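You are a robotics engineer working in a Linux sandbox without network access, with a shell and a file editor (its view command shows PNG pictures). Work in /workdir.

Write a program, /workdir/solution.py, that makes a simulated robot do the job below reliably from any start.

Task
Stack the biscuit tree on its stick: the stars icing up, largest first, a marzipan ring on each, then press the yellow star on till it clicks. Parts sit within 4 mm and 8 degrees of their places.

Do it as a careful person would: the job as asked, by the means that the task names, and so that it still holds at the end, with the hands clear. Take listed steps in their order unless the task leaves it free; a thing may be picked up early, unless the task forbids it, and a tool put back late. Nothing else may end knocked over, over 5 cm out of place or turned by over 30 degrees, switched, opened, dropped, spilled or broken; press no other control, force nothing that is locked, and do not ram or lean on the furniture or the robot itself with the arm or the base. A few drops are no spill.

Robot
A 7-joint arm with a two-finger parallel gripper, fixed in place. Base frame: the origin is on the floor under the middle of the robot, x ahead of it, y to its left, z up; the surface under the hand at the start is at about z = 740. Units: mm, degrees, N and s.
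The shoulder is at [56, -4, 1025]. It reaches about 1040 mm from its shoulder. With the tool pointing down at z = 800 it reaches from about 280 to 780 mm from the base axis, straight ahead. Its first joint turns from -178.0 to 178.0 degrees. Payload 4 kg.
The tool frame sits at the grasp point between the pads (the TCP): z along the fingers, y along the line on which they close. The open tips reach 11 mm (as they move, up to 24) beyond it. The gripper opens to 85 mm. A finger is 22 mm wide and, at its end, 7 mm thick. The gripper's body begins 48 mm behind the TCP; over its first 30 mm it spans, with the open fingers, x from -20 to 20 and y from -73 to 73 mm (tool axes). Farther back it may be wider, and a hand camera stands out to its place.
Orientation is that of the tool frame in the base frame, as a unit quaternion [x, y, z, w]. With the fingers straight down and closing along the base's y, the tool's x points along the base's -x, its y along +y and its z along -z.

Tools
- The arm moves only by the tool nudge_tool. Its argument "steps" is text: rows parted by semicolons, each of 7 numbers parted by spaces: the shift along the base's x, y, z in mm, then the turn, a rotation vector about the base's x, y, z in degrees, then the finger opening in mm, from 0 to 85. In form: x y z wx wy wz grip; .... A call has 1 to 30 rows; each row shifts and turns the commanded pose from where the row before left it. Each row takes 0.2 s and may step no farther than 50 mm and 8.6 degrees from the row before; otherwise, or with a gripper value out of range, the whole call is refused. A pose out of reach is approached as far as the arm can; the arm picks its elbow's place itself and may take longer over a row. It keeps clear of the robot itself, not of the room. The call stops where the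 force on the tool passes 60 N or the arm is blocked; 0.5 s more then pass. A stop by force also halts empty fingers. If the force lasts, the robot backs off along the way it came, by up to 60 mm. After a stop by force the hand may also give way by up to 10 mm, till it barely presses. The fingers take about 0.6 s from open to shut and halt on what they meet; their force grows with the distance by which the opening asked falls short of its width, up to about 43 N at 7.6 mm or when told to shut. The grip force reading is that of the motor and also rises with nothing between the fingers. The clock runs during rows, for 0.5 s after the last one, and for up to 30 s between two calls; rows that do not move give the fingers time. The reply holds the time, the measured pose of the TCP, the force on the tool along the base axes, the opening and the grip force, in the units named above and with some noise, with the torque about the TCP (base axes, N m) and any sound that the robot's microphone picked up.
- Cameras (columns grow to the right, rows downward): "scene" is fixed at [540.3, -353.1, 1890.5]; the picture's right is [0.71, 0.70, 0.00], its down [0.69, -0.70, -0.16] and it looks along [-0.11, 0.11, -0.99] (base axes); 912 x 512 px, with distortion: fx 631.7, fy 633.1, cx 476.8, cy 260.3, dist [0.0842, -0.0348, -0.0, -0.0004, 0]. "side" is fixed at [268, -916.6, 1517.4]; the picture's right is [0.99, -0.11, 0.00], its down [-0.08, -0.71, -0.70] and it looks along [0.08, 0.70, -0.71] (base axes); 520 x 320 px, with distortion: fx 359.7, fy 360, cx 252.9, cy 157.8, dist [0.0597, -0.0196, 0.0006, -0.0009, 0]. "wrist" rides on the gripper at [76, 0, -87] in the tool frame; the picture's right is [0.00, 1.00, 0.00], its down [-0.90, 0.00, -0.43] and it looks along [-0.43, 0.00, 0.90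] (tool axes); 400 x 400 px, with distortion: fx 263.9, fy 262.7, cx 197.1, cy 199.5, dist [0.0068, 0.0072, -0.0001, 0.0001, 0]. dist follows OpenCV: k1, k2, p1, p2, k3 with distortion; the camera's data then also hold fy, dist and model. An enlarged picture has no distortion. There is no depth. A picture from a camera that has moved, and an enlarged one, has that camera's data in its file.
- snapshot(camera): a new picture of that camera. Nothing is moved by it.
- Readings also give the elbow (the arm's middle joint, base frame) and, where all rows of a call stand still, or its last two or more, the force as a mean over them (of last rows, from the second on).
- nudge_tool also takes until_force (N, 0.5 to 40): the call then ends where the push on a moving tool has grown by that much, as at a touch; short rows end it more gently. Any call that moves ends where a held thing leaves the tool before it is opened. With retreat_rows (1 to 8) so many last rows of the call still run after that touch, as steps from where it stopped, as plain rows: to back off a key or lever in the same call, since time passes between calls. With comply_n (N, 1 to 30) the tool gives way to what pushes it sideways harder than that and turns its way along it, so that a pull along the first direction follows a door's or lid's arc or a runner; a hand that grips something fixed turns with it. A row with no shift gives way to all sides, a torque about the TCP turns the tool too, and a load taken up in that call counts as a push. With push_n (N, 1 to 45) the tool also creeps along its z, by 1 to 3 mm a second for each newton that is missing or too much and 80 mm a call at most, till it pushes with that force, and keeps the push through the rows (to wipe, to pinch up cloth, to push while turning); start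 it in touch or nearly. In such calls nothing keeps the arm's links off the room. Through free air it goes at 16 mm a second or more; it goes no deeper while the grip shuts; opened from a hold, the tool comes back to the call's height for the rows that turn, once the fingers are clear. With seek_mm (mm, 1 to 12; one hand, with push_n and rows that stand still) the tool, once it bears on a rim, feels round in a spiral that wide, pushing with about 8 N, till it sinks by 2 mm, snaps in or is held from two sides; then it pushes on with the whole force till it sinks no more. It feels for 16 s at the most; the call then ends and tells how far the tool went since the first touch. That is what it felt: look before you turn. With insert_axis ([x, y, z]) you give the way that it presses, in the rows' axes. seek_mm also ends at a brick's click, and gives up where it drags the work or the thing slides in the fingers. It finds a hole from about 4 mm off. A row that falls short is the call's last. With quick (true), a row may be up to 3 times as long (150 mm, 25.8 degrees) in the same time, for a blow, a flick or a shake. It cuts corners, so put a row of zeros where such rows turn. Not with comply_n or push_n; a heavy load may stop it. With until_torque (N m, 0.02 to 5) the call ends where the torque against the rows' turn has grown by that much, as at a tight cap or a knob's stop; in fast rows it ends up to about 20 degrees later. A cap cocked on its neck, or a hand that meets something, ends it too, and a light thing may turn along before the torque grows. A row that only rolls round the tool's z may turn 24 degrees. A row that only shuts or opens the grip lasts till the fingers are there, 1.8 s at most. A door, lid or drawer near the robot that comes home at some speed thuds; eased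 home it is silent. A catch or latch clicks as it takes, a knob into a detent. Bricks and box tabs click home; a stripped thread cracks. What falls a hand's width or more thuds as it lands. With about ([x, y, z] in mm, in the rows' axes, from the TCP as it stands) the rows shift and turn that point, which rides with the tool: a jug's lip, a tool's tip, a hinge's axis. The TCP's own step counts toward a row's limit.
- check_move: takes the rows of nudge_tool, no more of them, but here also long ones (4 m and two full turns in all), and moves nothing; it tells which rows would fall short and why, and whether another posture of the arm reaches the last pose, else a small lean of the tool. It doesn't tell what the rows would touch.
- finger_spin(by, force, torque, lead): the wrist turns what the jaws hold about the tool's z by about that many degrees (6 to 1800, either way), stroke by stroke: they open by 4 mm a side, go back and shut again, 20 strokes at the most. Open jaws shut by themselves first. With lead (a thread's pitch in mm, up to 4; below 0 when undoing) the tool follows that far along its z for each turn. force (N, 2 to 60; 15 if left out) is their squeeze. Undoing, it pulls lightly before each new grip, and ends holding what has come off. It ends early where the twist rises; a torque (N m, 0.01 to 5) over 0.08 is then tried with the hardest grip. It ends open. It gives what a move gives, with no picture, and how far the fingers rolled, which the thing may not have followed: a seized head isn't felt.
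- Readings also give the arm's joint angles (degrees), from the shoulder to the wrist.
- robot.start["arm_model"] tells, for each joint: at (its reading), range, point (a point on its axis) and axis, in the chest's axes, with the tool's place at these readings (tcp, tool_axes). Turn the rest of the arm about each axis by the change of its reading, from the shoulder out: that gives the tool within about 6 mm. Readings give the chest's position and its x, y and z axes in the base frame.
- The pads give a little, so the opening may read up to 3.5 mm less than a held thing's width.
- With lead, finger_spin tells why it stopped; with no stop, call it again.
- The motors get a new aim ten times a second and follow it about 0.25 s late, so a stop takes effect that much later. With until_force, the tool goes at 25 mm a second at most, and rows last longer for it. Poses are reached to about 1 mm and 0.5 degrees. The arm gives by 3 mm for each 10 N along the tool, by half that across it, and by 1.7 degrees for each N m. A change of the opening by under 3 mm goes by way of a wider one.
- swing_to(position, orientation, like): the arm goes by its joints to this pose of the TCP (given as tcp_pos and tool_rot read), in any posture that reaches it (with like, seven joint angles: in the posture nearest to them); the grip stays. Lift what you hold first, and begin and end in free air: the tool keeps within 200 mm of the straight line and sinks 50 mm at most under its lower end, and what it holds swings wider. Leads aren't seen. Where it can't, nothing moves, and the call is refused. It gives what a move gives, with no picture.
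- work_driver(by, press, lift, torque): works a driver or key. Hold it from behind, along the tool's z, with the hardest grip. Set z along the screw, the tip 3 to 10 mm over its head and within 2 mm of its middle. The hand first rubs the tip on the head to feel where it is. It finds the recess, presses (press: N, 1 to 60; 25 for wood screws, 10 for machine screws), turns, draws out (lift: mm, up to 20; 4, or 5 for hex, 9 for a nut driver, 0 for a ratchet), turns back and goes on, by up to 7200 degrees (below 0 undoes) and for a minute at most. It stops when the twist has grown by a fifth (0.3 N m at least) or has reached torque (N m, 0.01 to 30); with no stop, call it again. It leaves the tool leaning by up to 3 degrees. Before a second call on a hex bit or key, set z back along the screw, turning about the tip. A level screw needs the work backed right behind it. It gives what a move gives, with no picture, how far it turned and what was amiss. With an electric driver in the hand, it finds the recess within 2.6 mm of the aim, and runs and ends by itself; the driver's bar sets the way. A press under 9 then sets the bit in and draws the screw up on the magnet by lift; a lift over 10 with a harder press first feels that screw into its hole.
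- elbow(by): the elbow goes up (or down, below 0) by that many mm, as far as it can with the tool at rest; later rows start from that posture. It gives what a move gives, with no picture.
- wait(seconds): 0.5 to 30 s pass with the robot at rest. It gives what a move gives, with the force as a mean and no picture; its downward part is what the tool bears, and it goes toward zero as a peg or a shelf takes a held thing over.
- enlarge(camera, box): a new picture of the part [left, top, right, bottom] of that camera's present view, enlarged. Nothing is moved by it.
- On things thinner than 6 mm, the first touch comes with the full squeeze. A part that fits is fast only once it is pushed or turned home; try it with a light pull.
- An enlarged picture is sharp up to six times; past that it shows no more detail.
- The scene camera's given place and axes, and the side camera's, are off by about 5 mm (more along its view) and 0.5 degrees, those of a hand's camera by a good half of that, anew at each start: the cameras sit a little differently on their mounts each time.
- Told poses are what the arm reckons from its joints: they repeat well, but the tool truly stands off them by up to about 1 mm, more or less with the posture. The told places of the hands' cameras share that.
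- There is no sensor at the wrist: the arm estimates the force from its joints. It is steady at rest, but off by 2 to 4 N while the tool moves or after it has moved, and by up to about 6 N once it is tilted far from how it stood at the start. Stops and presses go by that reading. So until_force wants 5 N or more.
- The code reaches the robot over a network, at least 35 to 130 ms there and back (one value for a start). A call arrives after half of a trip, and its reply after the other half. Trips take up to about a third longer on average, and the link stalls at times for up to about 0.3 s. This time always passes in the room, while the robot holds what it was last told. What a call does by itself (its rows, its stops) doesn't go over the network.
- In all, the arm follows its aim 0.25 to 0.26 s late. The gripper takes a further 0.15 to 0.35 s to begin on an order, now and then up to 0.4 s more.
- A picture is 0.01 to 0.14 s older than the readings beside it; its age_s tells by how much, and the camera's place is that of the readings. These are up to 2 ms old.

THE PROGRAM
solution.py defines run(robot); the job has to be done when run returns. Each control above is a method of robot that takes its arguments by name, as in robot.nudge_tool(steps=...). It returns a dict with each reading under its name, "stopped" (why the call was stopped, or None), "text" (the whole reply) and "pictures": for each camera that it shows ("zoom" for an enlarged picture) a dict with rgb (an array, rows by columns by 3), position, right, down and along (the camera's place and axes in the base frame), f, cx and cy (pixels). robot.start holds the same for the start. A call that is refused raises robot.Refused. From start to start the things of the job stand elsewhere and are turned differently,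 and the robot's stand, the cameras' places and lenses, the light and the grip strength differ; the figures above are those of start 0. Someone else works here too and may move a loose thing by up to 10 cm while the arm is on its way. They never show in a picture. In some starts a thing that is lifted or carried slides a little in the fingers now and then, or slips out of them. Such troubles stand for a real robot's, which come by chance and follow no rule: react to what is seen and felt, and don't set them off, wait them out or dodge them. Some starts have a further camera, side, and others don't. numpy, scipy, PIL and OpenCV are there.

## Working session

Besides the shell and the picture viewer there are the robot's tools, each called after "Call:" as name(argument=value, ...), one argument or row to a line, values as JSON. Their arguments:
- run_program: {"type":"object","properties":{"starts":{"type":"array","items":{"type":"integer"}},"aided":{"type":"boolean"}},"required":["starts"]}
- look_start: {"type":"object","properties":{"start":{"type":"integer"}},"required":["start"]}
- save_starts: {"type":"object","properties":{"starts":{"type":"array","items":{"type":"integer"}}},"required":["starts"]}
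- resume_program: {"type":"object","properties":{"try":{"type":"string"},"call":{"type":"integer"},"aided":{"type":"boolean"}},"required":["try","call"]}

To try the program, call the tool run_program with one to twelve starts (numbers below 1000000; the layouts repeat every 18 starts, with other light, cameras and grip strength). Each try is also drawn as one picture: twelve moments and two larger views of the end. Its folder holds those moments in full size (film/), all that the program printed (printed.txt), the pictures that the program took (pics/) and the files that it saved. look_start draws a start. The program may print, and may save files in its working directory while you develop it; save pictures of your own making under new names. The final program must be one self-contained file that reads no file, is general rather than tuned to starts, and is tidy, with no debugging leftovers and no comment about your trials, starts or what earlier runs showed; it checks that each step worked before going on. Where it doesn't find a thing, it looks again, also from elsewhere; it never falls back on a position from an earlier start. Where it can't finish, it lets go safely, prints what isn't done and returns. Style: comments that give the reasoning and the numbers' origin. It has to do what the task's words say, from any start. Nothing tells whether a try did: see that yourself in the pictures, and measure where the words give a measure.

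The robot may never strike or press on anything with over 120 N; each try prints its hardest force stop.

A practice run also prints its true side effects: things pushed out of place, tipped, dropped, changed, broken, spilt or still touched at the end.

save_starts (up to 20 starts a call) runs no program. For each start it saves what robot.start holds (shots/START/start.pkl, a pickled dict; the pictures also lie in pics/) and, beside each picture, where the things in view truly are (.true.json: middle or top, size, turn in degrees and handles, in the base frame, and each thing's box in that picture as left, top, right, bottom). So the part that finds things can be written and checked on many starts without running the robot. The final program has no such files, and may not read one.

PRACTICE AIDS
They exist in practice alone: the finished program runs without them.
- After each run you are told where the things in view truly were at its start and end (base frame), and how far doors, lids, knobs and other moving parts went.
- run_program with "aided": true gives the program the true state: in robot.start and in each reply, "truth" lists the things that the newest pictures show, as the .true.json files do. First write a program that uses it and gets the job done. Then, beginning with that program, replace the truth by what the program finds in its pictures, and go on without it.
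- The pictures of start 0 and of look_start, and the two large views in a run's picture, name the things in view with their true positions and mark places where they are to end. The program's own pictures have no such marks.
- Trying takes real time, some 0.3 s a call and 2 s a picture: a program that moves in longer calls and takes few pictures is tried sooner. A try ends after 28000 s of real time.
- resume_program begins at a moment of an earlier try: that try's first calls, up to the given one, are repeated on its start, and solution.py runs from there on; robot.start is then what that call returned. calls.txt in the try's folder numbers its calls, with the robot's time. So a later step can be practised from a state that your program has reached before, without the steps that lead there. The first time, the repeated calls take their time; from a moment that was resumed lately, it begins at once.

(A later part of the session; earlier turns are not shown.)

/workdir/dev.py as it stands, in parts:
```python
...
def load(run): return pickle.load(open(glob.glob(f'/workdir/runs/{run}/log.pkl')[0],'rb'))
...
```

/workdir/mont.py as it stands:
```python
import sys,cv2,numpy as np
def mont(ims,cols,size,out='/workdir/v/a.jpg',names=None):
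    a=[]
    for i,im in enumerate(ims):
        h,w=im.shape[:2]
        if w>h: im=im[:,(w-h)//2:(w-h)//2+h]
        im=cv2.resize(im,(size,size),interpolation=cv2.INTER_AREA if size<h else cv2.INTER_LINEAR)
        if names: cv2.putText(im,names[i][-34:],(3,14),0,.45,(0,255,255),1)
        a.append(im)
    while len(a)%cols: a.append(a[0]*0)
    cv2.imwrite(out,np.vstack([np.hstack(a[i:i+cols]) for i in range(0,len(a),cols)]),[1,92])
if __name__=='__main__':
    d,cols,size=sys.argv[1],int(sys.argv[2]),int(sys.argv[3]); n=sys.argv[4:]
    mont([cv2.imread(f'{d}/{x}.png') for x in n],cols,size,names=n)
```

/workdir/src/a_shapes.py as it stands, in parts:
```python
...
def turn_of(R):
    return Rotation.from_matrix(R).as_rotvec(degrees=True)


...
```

```bash
cd /workdir && grep -vE '^ *[0-9]+ #[0-9]+    \. .*\] +$' runs/010_start12/dev.txt | grep -v "sight .*sight" | sed -E 's/ +/ /g; s/\[ /[/g' | cut -c1-230
```

```text
 39 #23 calibrate [-1. 1.4 4.9] [-0.36, -0.12, -0.0] tip [541.7 -256.9 926.3]
3_calibrate_0 wood n2 m0.88 p[540. -253.4 929. ] d[-2.1 5. 2. ] tilt0.2 ERR[-2. 4.6 2. ] t0
4_calibrate_0 wood n2 m0.97 p[539.2 -248.5 928.9] d[-0. 2.1 1.3] tilt0.2 ERR[-2.8 9.5 1.9] t0
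5_calibrate_0 wood n2 m0.89 p[541.4 -245.4 932.2] d[2.3 1.5 4.4] tilt0.4 ERR[-0.6 12.6 5.2] t0
6_calibrate_0 wood n2 m0.76 p[547.2 -256.1 929.3] d[7.9 -6.6 1.5] tilt0.4 ERR[5.2 1.9 2.3] t0
7_calibrate_0 wood n2 m0.86 p[542.9 -256.2 931.6] d[2.3 -0.3 4.4] tilt1.0 ERR[0.9 1.8 4.6] t0
8_calibrate_0 wood n2 m0.87 p[544.9 -261.8 932.1] d[3.2 -5.2 5.1] tilt0.5 ERR[2.9 -3.8 5.1] t0
9_calibrate_0 wood n2 m0.88 p[535.5 -258.8 932.5] d[-6.6 -1.5 6.5] tilt0.7 ERR[-6.5 -0.8 5.5] t0
10_calibrate_0 wood n2 m0.97 p[540.3 -257.6 927.9] d[-1.3 -0.6 0.9] tilt0.3 ERR[-1.7 0.4 0.9] t0
11_calibrate_0 wood n2 m0.85 p[539.4 -258. 933.4] d[-2.2 -1.1 6.5] tilt0.6 ERR[-2.6 -0. 6.4] t0
 48 #27 survey 2 boards 30 clutter s58[746 94]1.0 s98[312 -406]1.0 s48[845 16]1.0 s78[752 -199]1.0 s68[376 -553]1.0 s108[678 -346]1.0 s88[517 -503]1.0 t41[499 -137]0.8 r24[170 -329]0.8 r24[246 -256]0.9 r24[351 -151]0.9 r24[681 -12
 52 #30 inspect 15_inspect_0 green n3 m0.97 p[678. -346.7 738.7] d[-0. 0.1 -6.1] tilt0.9 ERR[1. 1.3 -6.3] t0
 52 #30 plan star 108 cost 0.3 lean 20 width 57 q[-41. 62. 0. 60. -24. 53. -96.]
 60 #33 MISHAP take it is no longer where it was | 16_take_0 green n1 m0.04 p[692.7 -349. 744.9] d[14.7 -2.3 0.8] tilt2.0 ERR[-31.3 35. -0.1] t0
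 63 #35 recover None
 74 #38 inspect 17_inspect_0
 78 #41 inspect 19_inspect_0 green n3 m0.99 p[739.9 -393.2 739.6] d[-0.2 0.2 -7.8] tilt1.0 ERR[0.9 1.8 -5.4] t0
 78 #41 plan star 108 cost 0.6 lean 20 width 57 q[-39. 70. 0. 41. -19. 58. -120.]
 96 #49 take 20_take_0 green n1 m0.75 p[739.1 -394.1 742.7] d[-0.9 -0.9 -1.5] tilt0.5 ERR[0.1 0.9 -2.3] t0
 101 #51 over_tip 21_sight_0 green n10 m0.69 p[546.7 -252.3 971.4] d[5.4 5.6 -15.5] tilt0.6 ERR[2.7 3.7 -5.6] t0 wood n1 m0.87 p[541.3 -257.1 926. ] d[-0.4 -0.2 -0.3] tilt0.0 ERR[-0.7 0.9 -1. ] t0
 114 #58 is_seated True 23_is_seated_0 green n6 m0.80 p[542.5 -255.4 760.8] d[0.8 1.6 -3.6] tilt0.7 ERR[1.5 1.6 -4.2] t0
 120 #62 inspect 25_inspect_1 cream n1 m1.00 p[355.4 -153.9 746. ] d[0.3 0.2 0. ] tilt0.0 ERR[0.4 0.1 0. ] t0
 120 #62 plan ring 24.0 cost 0.9 lean 38 width 24 q[-6. 51. 0. 103. 25. 61. 18.]
 146 #72 take 26_take_1 cream n1 m0.98 p[355.8 -153.9 745. ] d[0.4 0. -0.4] tilt0.5 ERR[0.8 0.1 -1. ] t0
 151 #74 over_tip 27_sight_1 cream n1 m0.88 p[542.1 -258.8 945.9] d[-0.4 -1.5 -1.9] tilt2.2 ERR[0.1 0.2 -2.1] t0 wood n1 m0.95 p[542.4 -257.1 926.1] d[0.7 -0.1 -0.3] tilt0.1 ERR[0.4 0.9 -0.9] t0
 162 #81 is_seated True 29_is_seated_1 cream n1 m0.89 p[542.4 -257.4 774.3] d[0.7 -0.5 -1. ] tilt0.4 ERR[0.4 -0.4 -1.7] t0
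 169 #85 inspect 31_inspect_2 green n3 m0.77 p[314.9 -403.7 757.8] d[-0.1 -0.1 -7.4] tilt2.5 ERR[0.9 1.3 -5.2] t0
 169 #85 plan star 98 cost 0.3 lean 20 width 52 q[-74. 48. 0. 90. -22. 54. -46.]
 189 #94 take 32_take_2 green n1 m0.70 p[314.9 -404.8 760.5] d[0. -1.1 -1.6] tilt0.7 ERR[0.9 0.2 -2.5] t0
 194 #96 over_tip 33_sight_2 green n10 m0.67 p[545.5 -252.5 966.9] d[3.5 5. -5.4] tilt0.2 ERR[3.5 3.5 -5.1] t0 wood n1 m0.92 p[541.9 -257.5 926.4] d[0.2 -0.6 0.1] tilt0.1 ERR[-0.1 0.5 -0.6] t0
 206 #103 is_seated False 35_is_seated_2 green n6 m0.74 p[543.2 -255.6 782.4] d[1.5 1.3 -3.9] tilt0.6 ERR[2.2 2.4 -4.6] t0
 212 #107 inspect 37_inspect_3 cream n1 m1.00 p[487.4 -101.4 746. ] d[0.7 0.2 0. ] tilt0.0 ERR[1.4 0.6 0. ] t0
 212 #107 plan ring 24.0 cost 3.2 lean 38 width 24 q[13. 47. 0. 116. 69. 41. 26.]
 233 #117 take 38_take_3 cream n1 m0.97 p[487.2 -101.1 744.9] d[-0.2 0.3 -0.4] tilt0.4 ERR[1.2 0.9 -1.1] t0
 237 #119 over_tip 39_sight_3 cream n1 m0.93 p[541.6 -259. 945.7] d[-0.5 -1.7 -1.1] tilt2.8 ERR[0.6 0. -2.3] t1 wood n1 m0.95 p[542.5 -256.9 925.8] d[0.8 0.1 -0.5] tilt0.1 ERR[0.5 1.1 -1.2] t0
 248 #126 is_seated True 41_is_seated_3 cream n1 m0.81 p[542.7 -257.3 795.7] d[1. -0.3 -1.6] tilt0.7 ERR[0.7 -0.3 -2.3] t0
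 253 #130 inspect 43_inspect_4 green n3 m0.93 p[517.2 -501.2 738. ] d[-0.2 -0. -6.8] tilt2.2 ERR[1.2 1.8 -7. ] t0
 253 #130 plan star 88 cost 2.7 lean 20 width 47 q[-59. 75. 0. 30. -19. 81. -70.]
 269 #138 take 44_take_4 green n1 m0.74 p[518. -502.3 742.4] d[0.8 -1.1 -1.7] tilt0.7 ERR[2. 0.7 -2.6] t0
 273 #140 over_tip 45_sight_4 green n10 m0.69 p[543.7 -257.2 966.1] d[1.3 -0.1 -2.7] tilt0.7 ERR[0.7 0.8 -2.9] t0 wood n1 m1.00 p[541.8 -257.4 925.9] d[0.1 -0.5 -0.4] tilt0.0 ERR[-0.2 0.6 -1.1] t0
 285 #147 is_seated False 47_is_seated_4 green n6 m0.71 p[543.4 -255.4 803.9] d[1.7 1.5 -4.4] tilt0.7 ERR[2.4 2.6 -5.1] t0
 290 #151 inspect 49_inspect_5 cream n1 m1.00 p[561.4 -112. 746. ] d[1. 0.8 0. ] tilt0.0 ERR[0.4 1. 0. ] t0
 290 #151 plan ring 24.0 cost 1.2 lean 34 width 24 q[2. 63. 0. 65. 24. 79. 35.]
 309 #160 take 50_take_5 cream n1 m0.65 p[561.5 -112. 745. ] d[0. 0. -0.4] tilt0.1 ERR[0.5 1. -1. ] t0
 314 #162 over_tip 51_sight_5 cream n1 m0.93 p[541.7 -257.7 945.4] d[-0.4 -1.4 -1.2] tilt2.0 ERR[0.7 0.3 -1.6] t0 wood n1 m0.97 p[542.3 -257.1 926.2] d[0.6 -0.1 -0.1] tilt0.0 ERR[0.3 0.9 -0.8] t0
 323 #169 is_seated True 53_is_seated_5 cream n1 m0.90 p[542.5 -257.3 817.5] d[0.8 -0.3 -1.8] tilt0.5 ERR[0.5 -0.3 -2.5] t0
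 329 #173 inspect 55_inspect_6 green n3 m0.86 p[752.9 -201.3 756.3] d[0.2 0. -8.2] tilt1.9 ERR[0.9 0.7 -6.7] t0
 329 #173 plan star 78 cost 1.1 lean 25 width 42 q[-4. 62. 0. 59. 29. 53. 95.]
 346 #181 take 56_take_6 green n1 m0.60 p[752.2 -201. 760.8] d[-0.7 0.3 -1.3] tilt0.3 ERR[0.2 1. -2.2] t0
 350 #183 over_tip 57_sight_6 green n10 m0.59 p[540.7 -258.8 963.1] d[-1.5 -2.4 -1.8] tilt0.8 ERR[0.7 1.2 -2.9] t0 wood n1 m0.80 p[542.4 -256.7 925.8] d[0.7 0.3 -0.5] tilt0.1 ERR[0.4 1.3 -1.2] t0
 361 #190 is_seated False 59_is_seated_6 green n6 m0.63 p[541.9 -259.1 825.6] d[0.2 -2.2 -4.7] tilt0.4 ERR[-0.1 -2.1 -5.4] t0
 366 #194 inspect 61_inspect_7 cream n1 m1.00 p[683. -125.3 763.8] d[0.7 0.5 -0.2] tilt0.0 ERR[1. 1.7 -0.2] t0
 366 #194 plan ring 24.0 cost 0.4 lean 34 width 24 q[5. 58. 0. 73. 44. 54. 68.]
 386 #203 take 62_take_7 cream n1 m0.99 p[682.3 -125.8 763. ] d[-0.7 -0.6 -0.4] tilt0.1 ERR[0.3 1.2 -1. ] t0
 390 #205 over_tip 63_sight_7 cream n1 m0.93 p[541.1 -258.3 945.5] d[-0.4 -1.4 -1.1] tilt2.4 ERR[0.1 -0.3 -2.5] t0 wood n1 m0.95 p[542.3 -256.9 925.9] d[0.7 0. -0.4] tilt0.0 ERR[0.3 1.1 -1.1] t0
 398 #212 is_seated True 65_is_seated_7 cream n1 m0.84 p[543. -257. 839.4] d[1.3 -0.1 -2. ] tilt0.4 ERR[1. -0. -1.6] t0
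 404 #216 inspect 67_inspect_8 green n3 m0.82 p[378.3 -550.8 755.6] d[-0. 0. -7.2] tilt2.7 ERR[1.3 2.2 -7.4] t0
 404 #216 plan star 68 cost 0.7 lean 35 width 68 q[-44. 64. 0. 60. 38. 68. 62.]
 418 #224 take 68_take_8 green n1 m0.60 p[378.6 -551.5 760.7] d[0.2 -0.7 -1.5] tilt0.4 ERR[1.6 1.5 -2.3] t0
 423 #226 over_tip 69_sight_8 green n10 m0.57 p[541.3 -260.3 958.4] d[-1. -4.1 -2.3] tilt0.1 ERR[0.3 0.7 -3.6] t0 wood n1 m0.91 p[542.6 -256.9 925.9] d[0.9 0. -0.4] tilt0.0 ERR[0.6 1.1 -1.1] t0
 433 #233 is_seated False 71_is_seated_8 green n6 m0.58 p[541.6 -260.4 847.4] d[-0.1 -3.5 -5. ] tilt0.4 ERR[-0.4 -3.4 -4.6] t0
 439 #237 inspect 73_inspect_9 cream n1 m1.00 p[253.1 -256.3 746. ] d[-0.1 0.2 0. ] tilt0.0 ERR[0.1 1.7 0. ] t0
 439 #237 plan ring 24.0 cost 2.4 lean 30 width 24 q[-51. 49. 0. 100. 2. 61. 2.]
 448 #240 MISHAP take it is no longer where it was | 74_take_9 cream n1 m0.19 p[249.1 -252.4 745.6] d[-4. 3.9 0.2] tilt0.3 ERR[-3.9 5.6 -0.4] t0
 450 #242 recover None
 455 #246 inspect 76_inspect_9 cream n1 m1.00 p[647. 120.8 746. ] d[-0.6 -0.6 0. ] tilt0.0 ERR[-0. 1.8 0. ] t0
 455 #246 plan ring 24.0 cost 1.0 lean 30 width 24 q[-2. 66. 0. 54. -27. 76. -52.]
 474 #255 take 77_take_9 cream n1 m0.94 p[647.2 119.7 745.1] d[0.2 -1.1 -0.3] tilt0.6 ERR[0.2 0.7 -0.9] t0
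 480 #257 over_tip 78_sight_9 cream n1 m0.99 p[542.9 -256.3 945.4] d[0.7 0.7 -1.8] tilt2.4 ERR[0.9 0.7 -2.6] t0 wood n1 m1.00 p[541.8 -257.1 926.2] d[0.1 -0.1 -0.2] tilt0.1 ERR[-0.2 -0.1 -0.8] t0
 488 #264 is_seated True 80_is_seated_9 cream n1 m0.89 p[542. -257.1 861.7] d[0.3 -0.2 -1.6] tilt0.3 ERR[1. 0.9 -1.3] t0
 492 #268 inspect 82_inspect_10 green n3 m0.82 p[748.2 93.2 736.9] d[-0.2 -0. -8.9] tilt3.1 ERR[0.2 1.2 -8.1] t0
 492 #268 plan star 58 None
 492 #268 MISHAP take the hand has no room to take it | 82_inspect_10 green n3 m0.82 p[748.2 93.2 736.9] d[-0.2 -0. -8.9] tilt3.1 ERR[0.2 1.2 -8.1] t0
 497 #270 recover None
 502 #273 inspect 84_inspect_10 green n3 m0.84 p[747.8 92.9 736.7] d[-0.2 -0.1 -8.1] tilt1.5 ERR[-0.2 0.9 -8.3] t0
 502 #273 plan star 58 None
 502 #273 MISHAP take the hand has no room to take it | 84_inspect_10 green n3 m0.84 p[747.8 92.9 736.7] d[-0.2 -0.1 -8.1] tilt1.5 ERR[-0.2 0.9 -8.3] t0
 507 #275 recover None
 510 #278 inspect 86_inspect_10 green n3 m0.78 p[846.3 14.6 735.1] d[-0.1 0. -9.7] tilt0.7 ERR[0.3 1.6 -9.9] t0
 516 #281 inspect 88_inspect_10 green n3 m0.79 p[748.5 92.6 736.8] d[-0.4 0.3 -9.6] tilt2.4 ERR[0.5 0.6 -8.2] t0
 516 #281 plan star 58 None
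 516 #281 MISHAP take the hand has no room to take it | 88_inspect_10 green n3 m0.79 p[748.5 92.6 736.8] d[-0.4 0.3 -9.6] tilt2.4 ERR[0.5 0.6 -8.2] t0
 521 #283 recover None
```

```bash
cd /workdir && python3 -c "
from dev import *
L=load('010_start12')
for i in (4,5,6,7,21):
    e=L[i]; c=e['picture']; print(e['name'],e['tool'][1],turn_of(e['tool'][0]),c['f'],c['cx'],c['cy'],{k:v for k,v in c.items() if k not in('rgb','f','cx','cy','right','down')})
"; python3 dev.py 010_start12 4 400 74 50 21 22 27 28 69 71
```

```text
4_calibrate_0 [ 535.13 -228.24  980.73] [ 97.8  119.95 -26.18] 1181.6 211.4 235.9 {'position': array([ 513.2, -121.3, 1017.5]), 'along': array([ 0.17, -0.81, -0.57]), 'age_s': 0.082}
5_calibrate_0 [ 466.93 -210.1  1006.96] [155.06  75.08 -20.28] 1096.5 -354.1 426.7 {'position': array([ 526.4, -134.8, 1070.7]), 'along': array([-0.4 , -0.51, -0.76]), 'age_s': 0.098}
6_calibrate_0 [ 592.51 -311.81 1006.39] [155.09  75.3  -20.43] 1012.4 731.2 424.7 {'position': array([ 652. , -236.5, 1070.1]), 'along': array([-0.4 , -0.51, -0.76]), 'age_s': 0.075}
7_calibrate_0 [ 486.   -226.77 1032.22] [-171.56   43.23   15.18] 1067.5 206.5 782.6 {'position': array([ 565.5, -269.5, 1103.8]), 'along': array([-0.51,  0.28, -0.81]), 'age_s': 0.092}
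21_sight_0 [ 520.02 -295.73  993.8 ] [-70.53 145.33  12.66] 415.6 190.6 84.6 {'position': array([ 457.5, -375.4, 1048.7]), 'along': array([ 0.44,  0.56, -0.7 ]), 'age_s': 0.099}
```

View /workdir/v/a.jpg

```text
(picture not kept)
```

```bash
cd /workdir && ls && wc -l src/*.py && cat src/a_shapes.py
```

```text
__pycache__
build.sh
dev.py
devwrap.py
exp_grip.py
lib0.py
mont.py
pics
runs
shots
solution.py
src
start0
t1.py
t10.py
t11.py
t12.py
t2.py
t3.py
t4.py
t5.py
t6.py
t7.py
t8.py
t9.py
undefined.py
v
  181 src/a_shapes.py
  219 src/b_vision.py
  218 src/c_finding.py
  282 src/d_planning.py
   76 src/e_hand.py
  393 src/f_job.py
 1369 total
"""Stack the biscuit tree: seven stars, largest first, a marzipan ring on each, then the yellow star.

Every part is found in the overview, measured with the hand camera by fitting its outline, taken with the
hand leaning so that the stick can pass the gripper's body, measured again in the fingers, threaded, lowered
to its seat and looked at there. Units are mm, degrees and N. A pose is a rotation R and a position p.
"""
from collections import namedtuple
from functools import lru_cache
from itertools import combinations

import cv2
import numpy as np
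from scipy.linalg import block_diag
from scipy.optimize import least_squares
from scipy.spatial.transform import Rotation

# ---------------------------------------------------------------------------------------------- sizes
# The things' sizes are measured from enlarged pictures; the counter's height is the given one.
COUNTER = 740.0
BOARD = np.array([290.0, 220.0, 18.0])
BOARD_RIM = 5.0                                 # the wood that shows around the paper
BASE_RADIUS, BASE_HEIGHT = 70.0, 20.0
STICK_RADIUS, STICK_TOP = 4.0, 187.0            # the top is counted from the stand's foot
STAR_SIZES = (108, 98, 88, 78, 68, 58, 48)      # from point to point
STAR_THICK = 10.0
RING_SIZE, RING_THICK = 24.0, 12.0
TOPPER_SIZE, TOPPER_HEIGHT = 41.0, 47.0         # "topper" is the yellow star
TOPPER_PLATE, TOPPER_SOCKET = 9.0, 20.0
TOPPER_SEAT = 175.5                             # its foot above the stand's foot once it is home

# The hand camera's nominal mount, from its data sheet: 25.5 degrees towards the fingers.
CAMERA_P = np.array([76.3, 0.0, -86.3])
CAMERA_R = np.array([[0, 1, 0], [-0.90259, 0, -0.43051], [-0.43051, 0, 0.90259]]).T
PAD_HALF, FULL_OPEN = 11.0, 85.0
REACH = 1100.0                                  # no part lies farther from the base than the fingertips get
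UP = np.array([0.0, 0.0, 1.0])

Part = namedtuple("Part", "kind size height")
RING = Part("ring", RING_SIZE, RING_THICK)
TOPPER = Part("topper", TOPPER_SIZE, TOPPER_HEIGHT)
STARS = [Part("star", size, STAR_THICK) for size in STAR_SIZES]
TREE = [part for star in STARS for part in (star, RING)] + [TOPPER]


# ---------------------------------------------------------------------------------------------- poses
class Pose:
    def __init__(self, R=np.eye(3), p=(0, 0, 0)):
        self.R, self.p = np.array(R, float), np.array(p, float)

    def __matmul__(self, other):
        return Pose(self.R @ other.R, self.R @ other.p + self.p)

    def __call__(self, points):
        return np.asarray(points) @ self.R.T + self.p

    def inv(self):
        return Pose(self.R.T, -self.R.T @ self.p)

    def moved(self, shift):
        return Pose(self.R, self.p + shift)


def turn(vector):
    return cv2.Rodrigues(np.radians(np.array(vector, float)))[0]


def turn_of(R):
    return Rotation.from_matrix(R).as_rotvec(degrees=True)


def rx(angle):
    return turn([angle, 0, 0])


def ry(angle):
    return turn([0, angle, 0])


def rz(angle):
    return turn([0, 0, angle])


def norm(vector):
    return np.linalg.norm(vector, axis=-1)


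def unit(vector):
    return vector / (norm(vector)[..., None] + 1e-12)


def wrap(angle):
    return (angle + 180) % 360 - 180


def bearing(vector):
    return np.degrees(np.arctan2(vector[..., 1], vector[..., 0]))


def angle_between(a, b):
    return np.degrees(np.arctan2(norm(np.cross(a, b)), a @ b))


def tipping(a, b):
    """The least rotation that takes direction a to direction b."""
    return turn(unit(np.cross(a, b)) * angle_between(a, b))


# ---------------------------------------------------------------------------------------------- shapes
# A shape is a list of (colour, convex pieces); what is fitted is the outline of each colour's pieces.
def lathe(profile, sides=32):
    a = np.arange(sides) * 2 * np.pi / sides
    return np.vstack([np.c_[r * np.cos(a), r * np.sin(a), np.full(sides, z)] for r, z in profile])


def prism(outline, *levels):
    return np.array([[x, y, z] for z in levels for x, y in outline], float)


def ball(centre, radius):
    corners = np.mgrid[-1:2, -1:2, -1:2].reshape(3, -1).T
    return centre + radius * unit(corners)


def star_flank(size):
    """The two ends of one side of the point that lies along +x: its notch, and its 4 mm wide blunt tip."""
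    notch = 0.267 * size
    return np.array([notch * 0.866, notch * 0.5]), np.array([size / 2, 2.0])


@lru_cache(None)
def shape_of(part):
    if part.kind == "ring":
        return [("cream", [lathe([(11, -6), (11.95, -5), (11.95, 5), (11, 6)])])]
    if part.kind == "topper":
        point = prism([(0, 0), (8.7, 6.3), (21, 1.8), (21, -1.8), (8.7, -6.3)], -4.5, 4.5)
        plate = [point @ (rx(90) @ rz(90 + 72 * i)).T + [0, 0, 2.5] for i in range(5)]
        return [("yellow", plate + [lathe([(9, -23.5), (10, -22.5), (10, -9), (8.5, -7.5)])])]
    (nx, ny), (tx, ty) = star_flank(part.size)
    point = prism([(0, 0), (nx, ny), (tx, ty), (tx, -ty), (nx, -ny)], -4.8, 4.8)
    nx, ny, tx = nx - 2.35, ny - 1.35, tx - 5                  # the icing leaves a border free
    icing = prism([(0, 0), (nx, ny), (tx, 0.8), (tx, -0.8), (nx, -ny)], 5.4)
    return [("green", [icing @ rz(60 * i).T for i in range(6)]),
            ("baked", [point @ rz(60 * i).T for i in range(6)])]


def stick_shape(length):
    """So much of the stick's upper end, from its tip."""
    return [("wood", [lathe([(STICK_RADIUS, -length), (STICK_RADIUS, -3), (2, 0)], 24)])]


def tip_reach(opening):
    """How far the fingertips stand beyond the TCP. They swing on 57 mm links: 11 mm open, 24 mm shut."""
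    return np.sqrt(57.15 ** 2 - (opening / 2 - 4.9) ** 2) - 33.0 + opening / FULL_OPEN


def block(xs, ys, *levels):
    return prism([(x, y) for x in xs for y in ys], *levels)


def pad_pieces(opening):
    """The finger pads in the tool frame, each 22 x 38 x 7 mm."""
    tip, half = tip_reach(opening), opening / 2
    return [block((PAD_HALF, -PAD_HALF), (s * half, s * (half + 7)), tip, tip - 38) for s in (1, -1)]


def finger_pieces(opening):
    """What hides things from the hand camera: the pads, the fingers behind them and the palm."""
    tip, half = tip_reach(opening), opening / 2
    pieces = pad_pieces(opening) + [block((20, -20), (45, -45), -48, -60)]
    for s in (1, -1):
        pieces += [block((8, -8), (s * (half + 6), s * (half + 13)), tip - 8, tip - 38),
                   np.vstack([block((18, -18), (s * half, s * (half + 28)), tip - 38),
                              block((20, -20), (s * (half / 2 + 3), s * (half + 36)), -60)])]
    return pieces


def body_pieces():
    """The rest of the hand: knuckles, the box on its back, the two cameras and the wrist."""
    camera = [[x, y, z] for x, z in ((64, -95), (76, -116), (98, -104), (87, -83)) for y in (21, -21)]
    return [block((20, -20), (68, -68), -55, -100), block((-55, 32), (17, -17), -81, -119), np.array(camera, float),
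            block((30, 79), (45, -45), -141, -163), lathe([(38, -100), (48, -170), (48, -350)], 8)]
```

```bash
cd /workdir && cat src/b_vision.py
```

```text
# ---------------------------------------------------------------------------------------------- pictures
def ramp(value, low, high):
    return np.clip((value - low) / (high - low), 0, 1)


def sample(image, uv):
    uv = uv.astype(np.float32)
    return cv2.remap(image, uv[..., 0], uv[..., 1], cv2.INTER_LINEAR, borderMode=cv2.BORDER_REPLICATE)


def disc(diameter):
    size = 2 * int(diameter / 2) + 1
    return cv2.getStructuringElement(cv2.MORPH_ELLIPSE, (size, size))


def told_camera(picture):
    axes = np.array([picture["right"], picture["down"], picture["along"]]).T
    return Pose(Rotation.from_matrix(axes).as_matrix(), picture["position"])


class View:
    """A picture with its camera. Colours are judged by log ratios, which exposure leaves alone."""

    def __init__(self, picture, camera, cast=(0, 0)):
        self.camera = camera
        self.f = np.array([picture["f"], picture.get("fy", picture["f"])])
        self.centre = np.array([picture["cx"], picture["cy"]]) - 0.5      # told from the first pixel's corner
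        self.k = picture.get("dist", (0, 0))[:2]
        self.rgb = cv2.GaussianBlur(np.asarray(picture["rgb"], np.float32), (0, 0), 0.7)
        log = np.log(self.rgb + 8)                                        # the 8 quietens grain in the dark
        self.redness = log[..., 0] - log[..., 1] - np.float32(cast[0])
        self.yellowness = log[..., 1] - log[..., 2] - np.float32(cast[1])
        self.size = np.array(self.rgb.shape[1::-1])
        self.hidden = np.zeros(self.rgb.shape[:2], np.uint8)
        self.colours = {}

    def colour(self, name):
        """How well each pixel matches a material, 0 to 1. Limits lie midway between the materials' colours."""
        if name not in self.colours:
            a, b = self.redness, self.yellowness
            lemon = 0.5 * b - a                    # about 0 for wood and for warm light, 0.08 for marzipan
            self.colours[name] = {
                "green": lambda: ramp(-a, 0.06, 0.22) * ramp(b, 0.03, 0.12),
                "red": lambda: ramp(a - 1.5 * np.abs(b), 0.1, 0.25),
                "cream": lambda: ramp(b, 0.07, 0.14) * ramp(lemon, 0.015, 0.05) * ramp(a, -0.12, -0.06)
                * ramp(-b, -1.1, -0.8),
                "yellow": lambda: ramp(lemon, 0.16, 0.28) * ramp(a, -0.12, -0.04),
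                "wood": lambda: ramp(b, 0.1, 0.22) * ramp(a, 0.02, 0.08),
                "baked": lambda: ramp(b, 0.15, 0.3),
                "paper": lambda: ramp(-np.hypot(a, b), -0.24, -0.12),
                "unred": lambda: 1 - self.colour("red"),
            }[name]().astype(np.float32)
        return self.colours[name]

    def depth(self, points):
        return (np.asarray(points) - self.camera.p) @ self.camera.R[:, 2]

    def scale(self, point):
        """Pixels to the millimetre at a point."""
        return self.f[0] / max(self.depth(point), 1.0)

    def project(self, points, camera=None):
        local = (camera or self.camera).inv()(points)
        xy = local[..., :2] / np.maximum(local[..., 2:], 1.0)
        r2 = np.minimum((xy ** 2).sum(-1, keepdims=True), 1.5)
        return self.centre + self.f * xy * (1 + self.k[0] * r2 + self.k[1] * r2 ** 2)

    def on_level(self, uv, z):
        """Where the rays through these pixels meet the level z."""
        xy = seen = (np.asarray(uv, float) - self.centre) / self.f
        for _ in range(4):
            r2 = (xy ** 2).sum(-1, keepdims=True)
            xy = seen / (1 + self.k[0] * r2 + self.k[1] * r2 ** 2)
        ray = xy @ self.camera.R[:, :2].T + self.camera.R[:, 2]
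        return self.camera.p + ray * (z - self.camera.p[2]) / np.minimum(ray[..., 2:], -1e-3)

    def paint(self, pieces, mask=None):
        mask = np.zeros_like(self.hidden) if mask is None else mask
        for piece in pieces:
            uv = np.clip(self.project(piece), -4000, 4000)
            cv2.fillConvexPoly(mask, cv2.convexHull(np.round(uv * 8).astype(np.int32)), 1, shift=3)
        return mask

    def hide(self, pieces):
        self.paint(pieces, self.hidden)

    def lookup(self, mask, uv):
        u, v = np.moveaxis(np.clip(np.round(uv), 0, self.size - 1).astype(int), -1, 0)
        return mask[v, u]

    def shows(self, uv, border=3):
        return ((uv >= border) & (uv < self.size - border)).all(-1) & (self.lookup(self.hidden, uv) == 0)

    def blobs(self, mask):
        """The pixels (column, row) of each connected patch."""
        count, labels, stats, _ = cv2.connectedComponentsWithStats(mask.astype(np.uint8))
        for i in range(1, count):
            left, top, width, height, area = stats[i]
            if area >= 10:
                yield np.argwhere(labels[top:top + height, left:left + width] == i)[:, ::-1] + [left, top]

    def grey_cast(self, around):
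        """The colour cast, from the grey counter and the white paper that fill most of the work area."""
        grid = np.mgrid[-250:250:8, -250:250:8, 0:1].reshape(3, -1).T + around
        uv = self.project(grid)
        uv = uv[self.shows(uv)]
        rgb = self.lookup(self.rgb, uv)
        uv = uv[(rgb.min(1) > 25) & (rgb.max(1) < 245)]
        return [np.median(self.lookup(ratio, uv)) for ratio in (self.redness, self.yellowness)]


# ---------------------------------------------------------------------------------------------- outline fit
def outline(view, pieces):
    """Points, 3 px apart or more, on the visible outline of a union of convex pieces, with outward normals."""
    points, normals = [], []
    for piece in pieces:
        uv = view.project(piece)
        hull = cv2.convexHull(uv.astype(np.float32), returnPoints=False)[:, 0]
        after = np.roll(hull, -1)
        side = uv[after] - uv[hull]
        ends = np.r_[0, np.cumsum(norm(side))]
        along = np.arange(0.5, ends[-1], max(3.0, ends[-1] / 200))
        i = np.searchsorted(ends, along) - 1
        share = (along - ends[i]) / norm(side)[i]
        near, far = view.depth(piece[hull[i]]), view.depth(piece[after[i]])
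        share = (share * near / (share * near + (1 - share) * far))[:, None]      # undo the perspective
        points.append(piece[hull[i]] * (1 - share) + piece[after[i]] * share)
        normals.append(unit(side[i][:, ::-1] * [1, -1]))
    points, normals = np.vstack(points), np.vstack(normals)
    uv = view.project(points)
    keep = view.shows(uv + 2 * normals) & view.shows(uv - 2 * normals)
    if len(pieces) > 1:
        keep &= view.lookup(view.paint(pieces), uv + 1.8 * normals) == 0
    return points[keep], normals[keep]


def find_edges(view, shape, pose, reach):
    """Search across the expected outline for the real one: a sharp step that has the thing's colour inside.

    Returns the outline's points, their normals, the pixels found, and which points found any."""
    result = []
    steps = np.arange(-reach - 4.0, reach + 5.0)
    for colour, pieces in shape:
        points, normals = outline(view, [pose(piece) for piece in pieces])
        if len(points) == 0:
            continue
        uv = view.project(points)
        line = uv[:, None] + steps[:, None] * normals[:, None]
        rgb, match = sample(view.rgb, line), sample(view.colour(colour), line)
        slope = norm(np.roll(rgb, -1, 1) - np.roll(rgb, 1, 1))
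        inside = np.maximum(np.roll(match, 1, 1), (np.roll(match, 2, 1) + np.roll(match, 3, 1)) / 2)
        outside = np.minimum(np.roll(match, -2, 1), np.roll(match, -3, 1))
        peak = (slope >= np.roll(slope, 1, 1)) & (slope > np.roll(slope, -1, 1))
        # The polished counter mirrors things, so the same colour outside weakens an edge but doesn't rule it out.
        score = peak * slope / (slope + 15) * inside * (1 - 0.7 * outside) * view.shows(line)
        score *= (np.abs(steps) <= reach) * (1 - 0.3 * (steps / reach) ** 2)
        rows, best = np.arange(len(uv)), np.clip(score.argmax(1), 1, len(steps) - 2)
        before, at, behind = (slope[rows, best + d] for d in (-1, 0, 1))
        offset = steps[best] + np.clip(0.5 * (behind - before) / np.maximum(2 * at - before - behind, 1e-3), -1, 1)
        result.append((points, normals, uv + offset[:, None] * normals, score[rows, best] > 0.12))
    if not result:
        return np.zeros((0, 3)), np.zeros((0, 2)), np.zeros((0, 2)), np.zeros(0, bool)
    return [np.concatenate(column) for column in zip(*result)]


def spread(shift, turning, axes=np.eye(3)):
    """A pose's covariance from standard deviations (mm, degrees) along and about the given axes."""
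    both = np.kron(np.eye(2), axes)
    return both @ np.diag(np.r_[np.ones(3) * shift, np.ones(3) * turning] ** 2) @ both.T


Fit = namedtuple("Fit", "pose cov match")       # match: the share of the outline that lies on a real edge


def centred(view, shape, pose, search):
    """Slide a shape across the view, by up to search mm, to where it best covers its colour."""
    colour, pieces = shape[0]
    scale = view.scale(pose.p)
    reach = int(min(search * scale, 150)) + 1
    inside = view.paint([pose(piece) for piece in pieces])
    template = 2 * inside.astype(np.float32) - cv2.dilate(inside, disc(min(6 * scale, 30) + 2))
    evidence = np.pad((view.colour(colour) - 0.5) * (view.hidden == 0), reach)
    score = cv2.matchTemplate(evidence, template, cv2.TM_CCORR)
    offsets = np.moveaxis(np.indices(score.shape)[::-1], 0, -1) - reach
    shift = offsets.reshape(-1, 2)[(score - 0.1 * norm(offsets)).argmax()]
    return pose.moved(view.camera.R[:, :2] @ shift / scale)


def fit(view, shape, guess, cov, search, slack=2.5):
    """Move a shape from a guess, known within cov, until its outline lies on the picture's edges.

    The guess may be search mm off across the view; once centred, its outline may be slack mm off."""
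    scale = view.scale(guess.p)
    # A seventh unknown: blur and glare move all edges in or out a little, which is not to be read as distance.
    prior, swell = np.linalg.inv(block_diag(cov, (0.4 + 0.08 * scale) ** 2)), 0.0
    pose = centred(view, shape, guess, search) if search else guess
    close = max(1.0, 0.25 * scale)               # px; the shapes are true to about a quarter of a millimetre
    for reach in np.geomspace(np.clip(slack * scale, 3 * close, 60), 3 * close, 7).round().astype(int):
        points, normals, edges, found = find_edges(view, shape, pose, reach)
        if found.sum() < 8:
            return Fit(guess, cov, 0.0)
        local, normals, edges = pose.inv()(points[found]), normals[found], edges[found]
        for softness in (reach / 2, reach / 3, reach / 5):
            points = pose(local)
            miss = ((edges - view.project(points)) * normals).sum(1) - swell
            seen = view.camera.inv()(points)
            pull = np.c_[normals, -(normals * seen[:, :2]).sum(1) / seen[:, 2]] * view.f[0] / seen[:, 2:]
            pull = pull @ view.camera.R.T
            J = np.c_[pull, np.radians(np.cross(points - pose.p, pull)), np.ones(len(pull))]
            # Neighbouring edge points err alike, so together they count as 30 independent ones.
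            weight = min(1, 30 / len(miss)) / (softness ** 2 + miss ** 2) * 4
            information = prior + J.T @ (J * weight[:, None])
            drift = np.r_[pose.p - guess.p, turn_of(pose.R @ guess.R.T), swell]
            step = np.linalg.solve(information, J.T @ (weight * miss) - prior @ drift)
            pose, swell = Pose(turn(step[3:6]) @ pose.R, pose.p + step[:3]), swell + step[6]
    miss = ((edges - view.project(pose(local))) * normals).sum(1) - np.clip(swell, -close, close)
    return Fit(pose, np.linalg.inv(information)[:6, :6], (np.abs(miss) < close).sum() / len(found))
```

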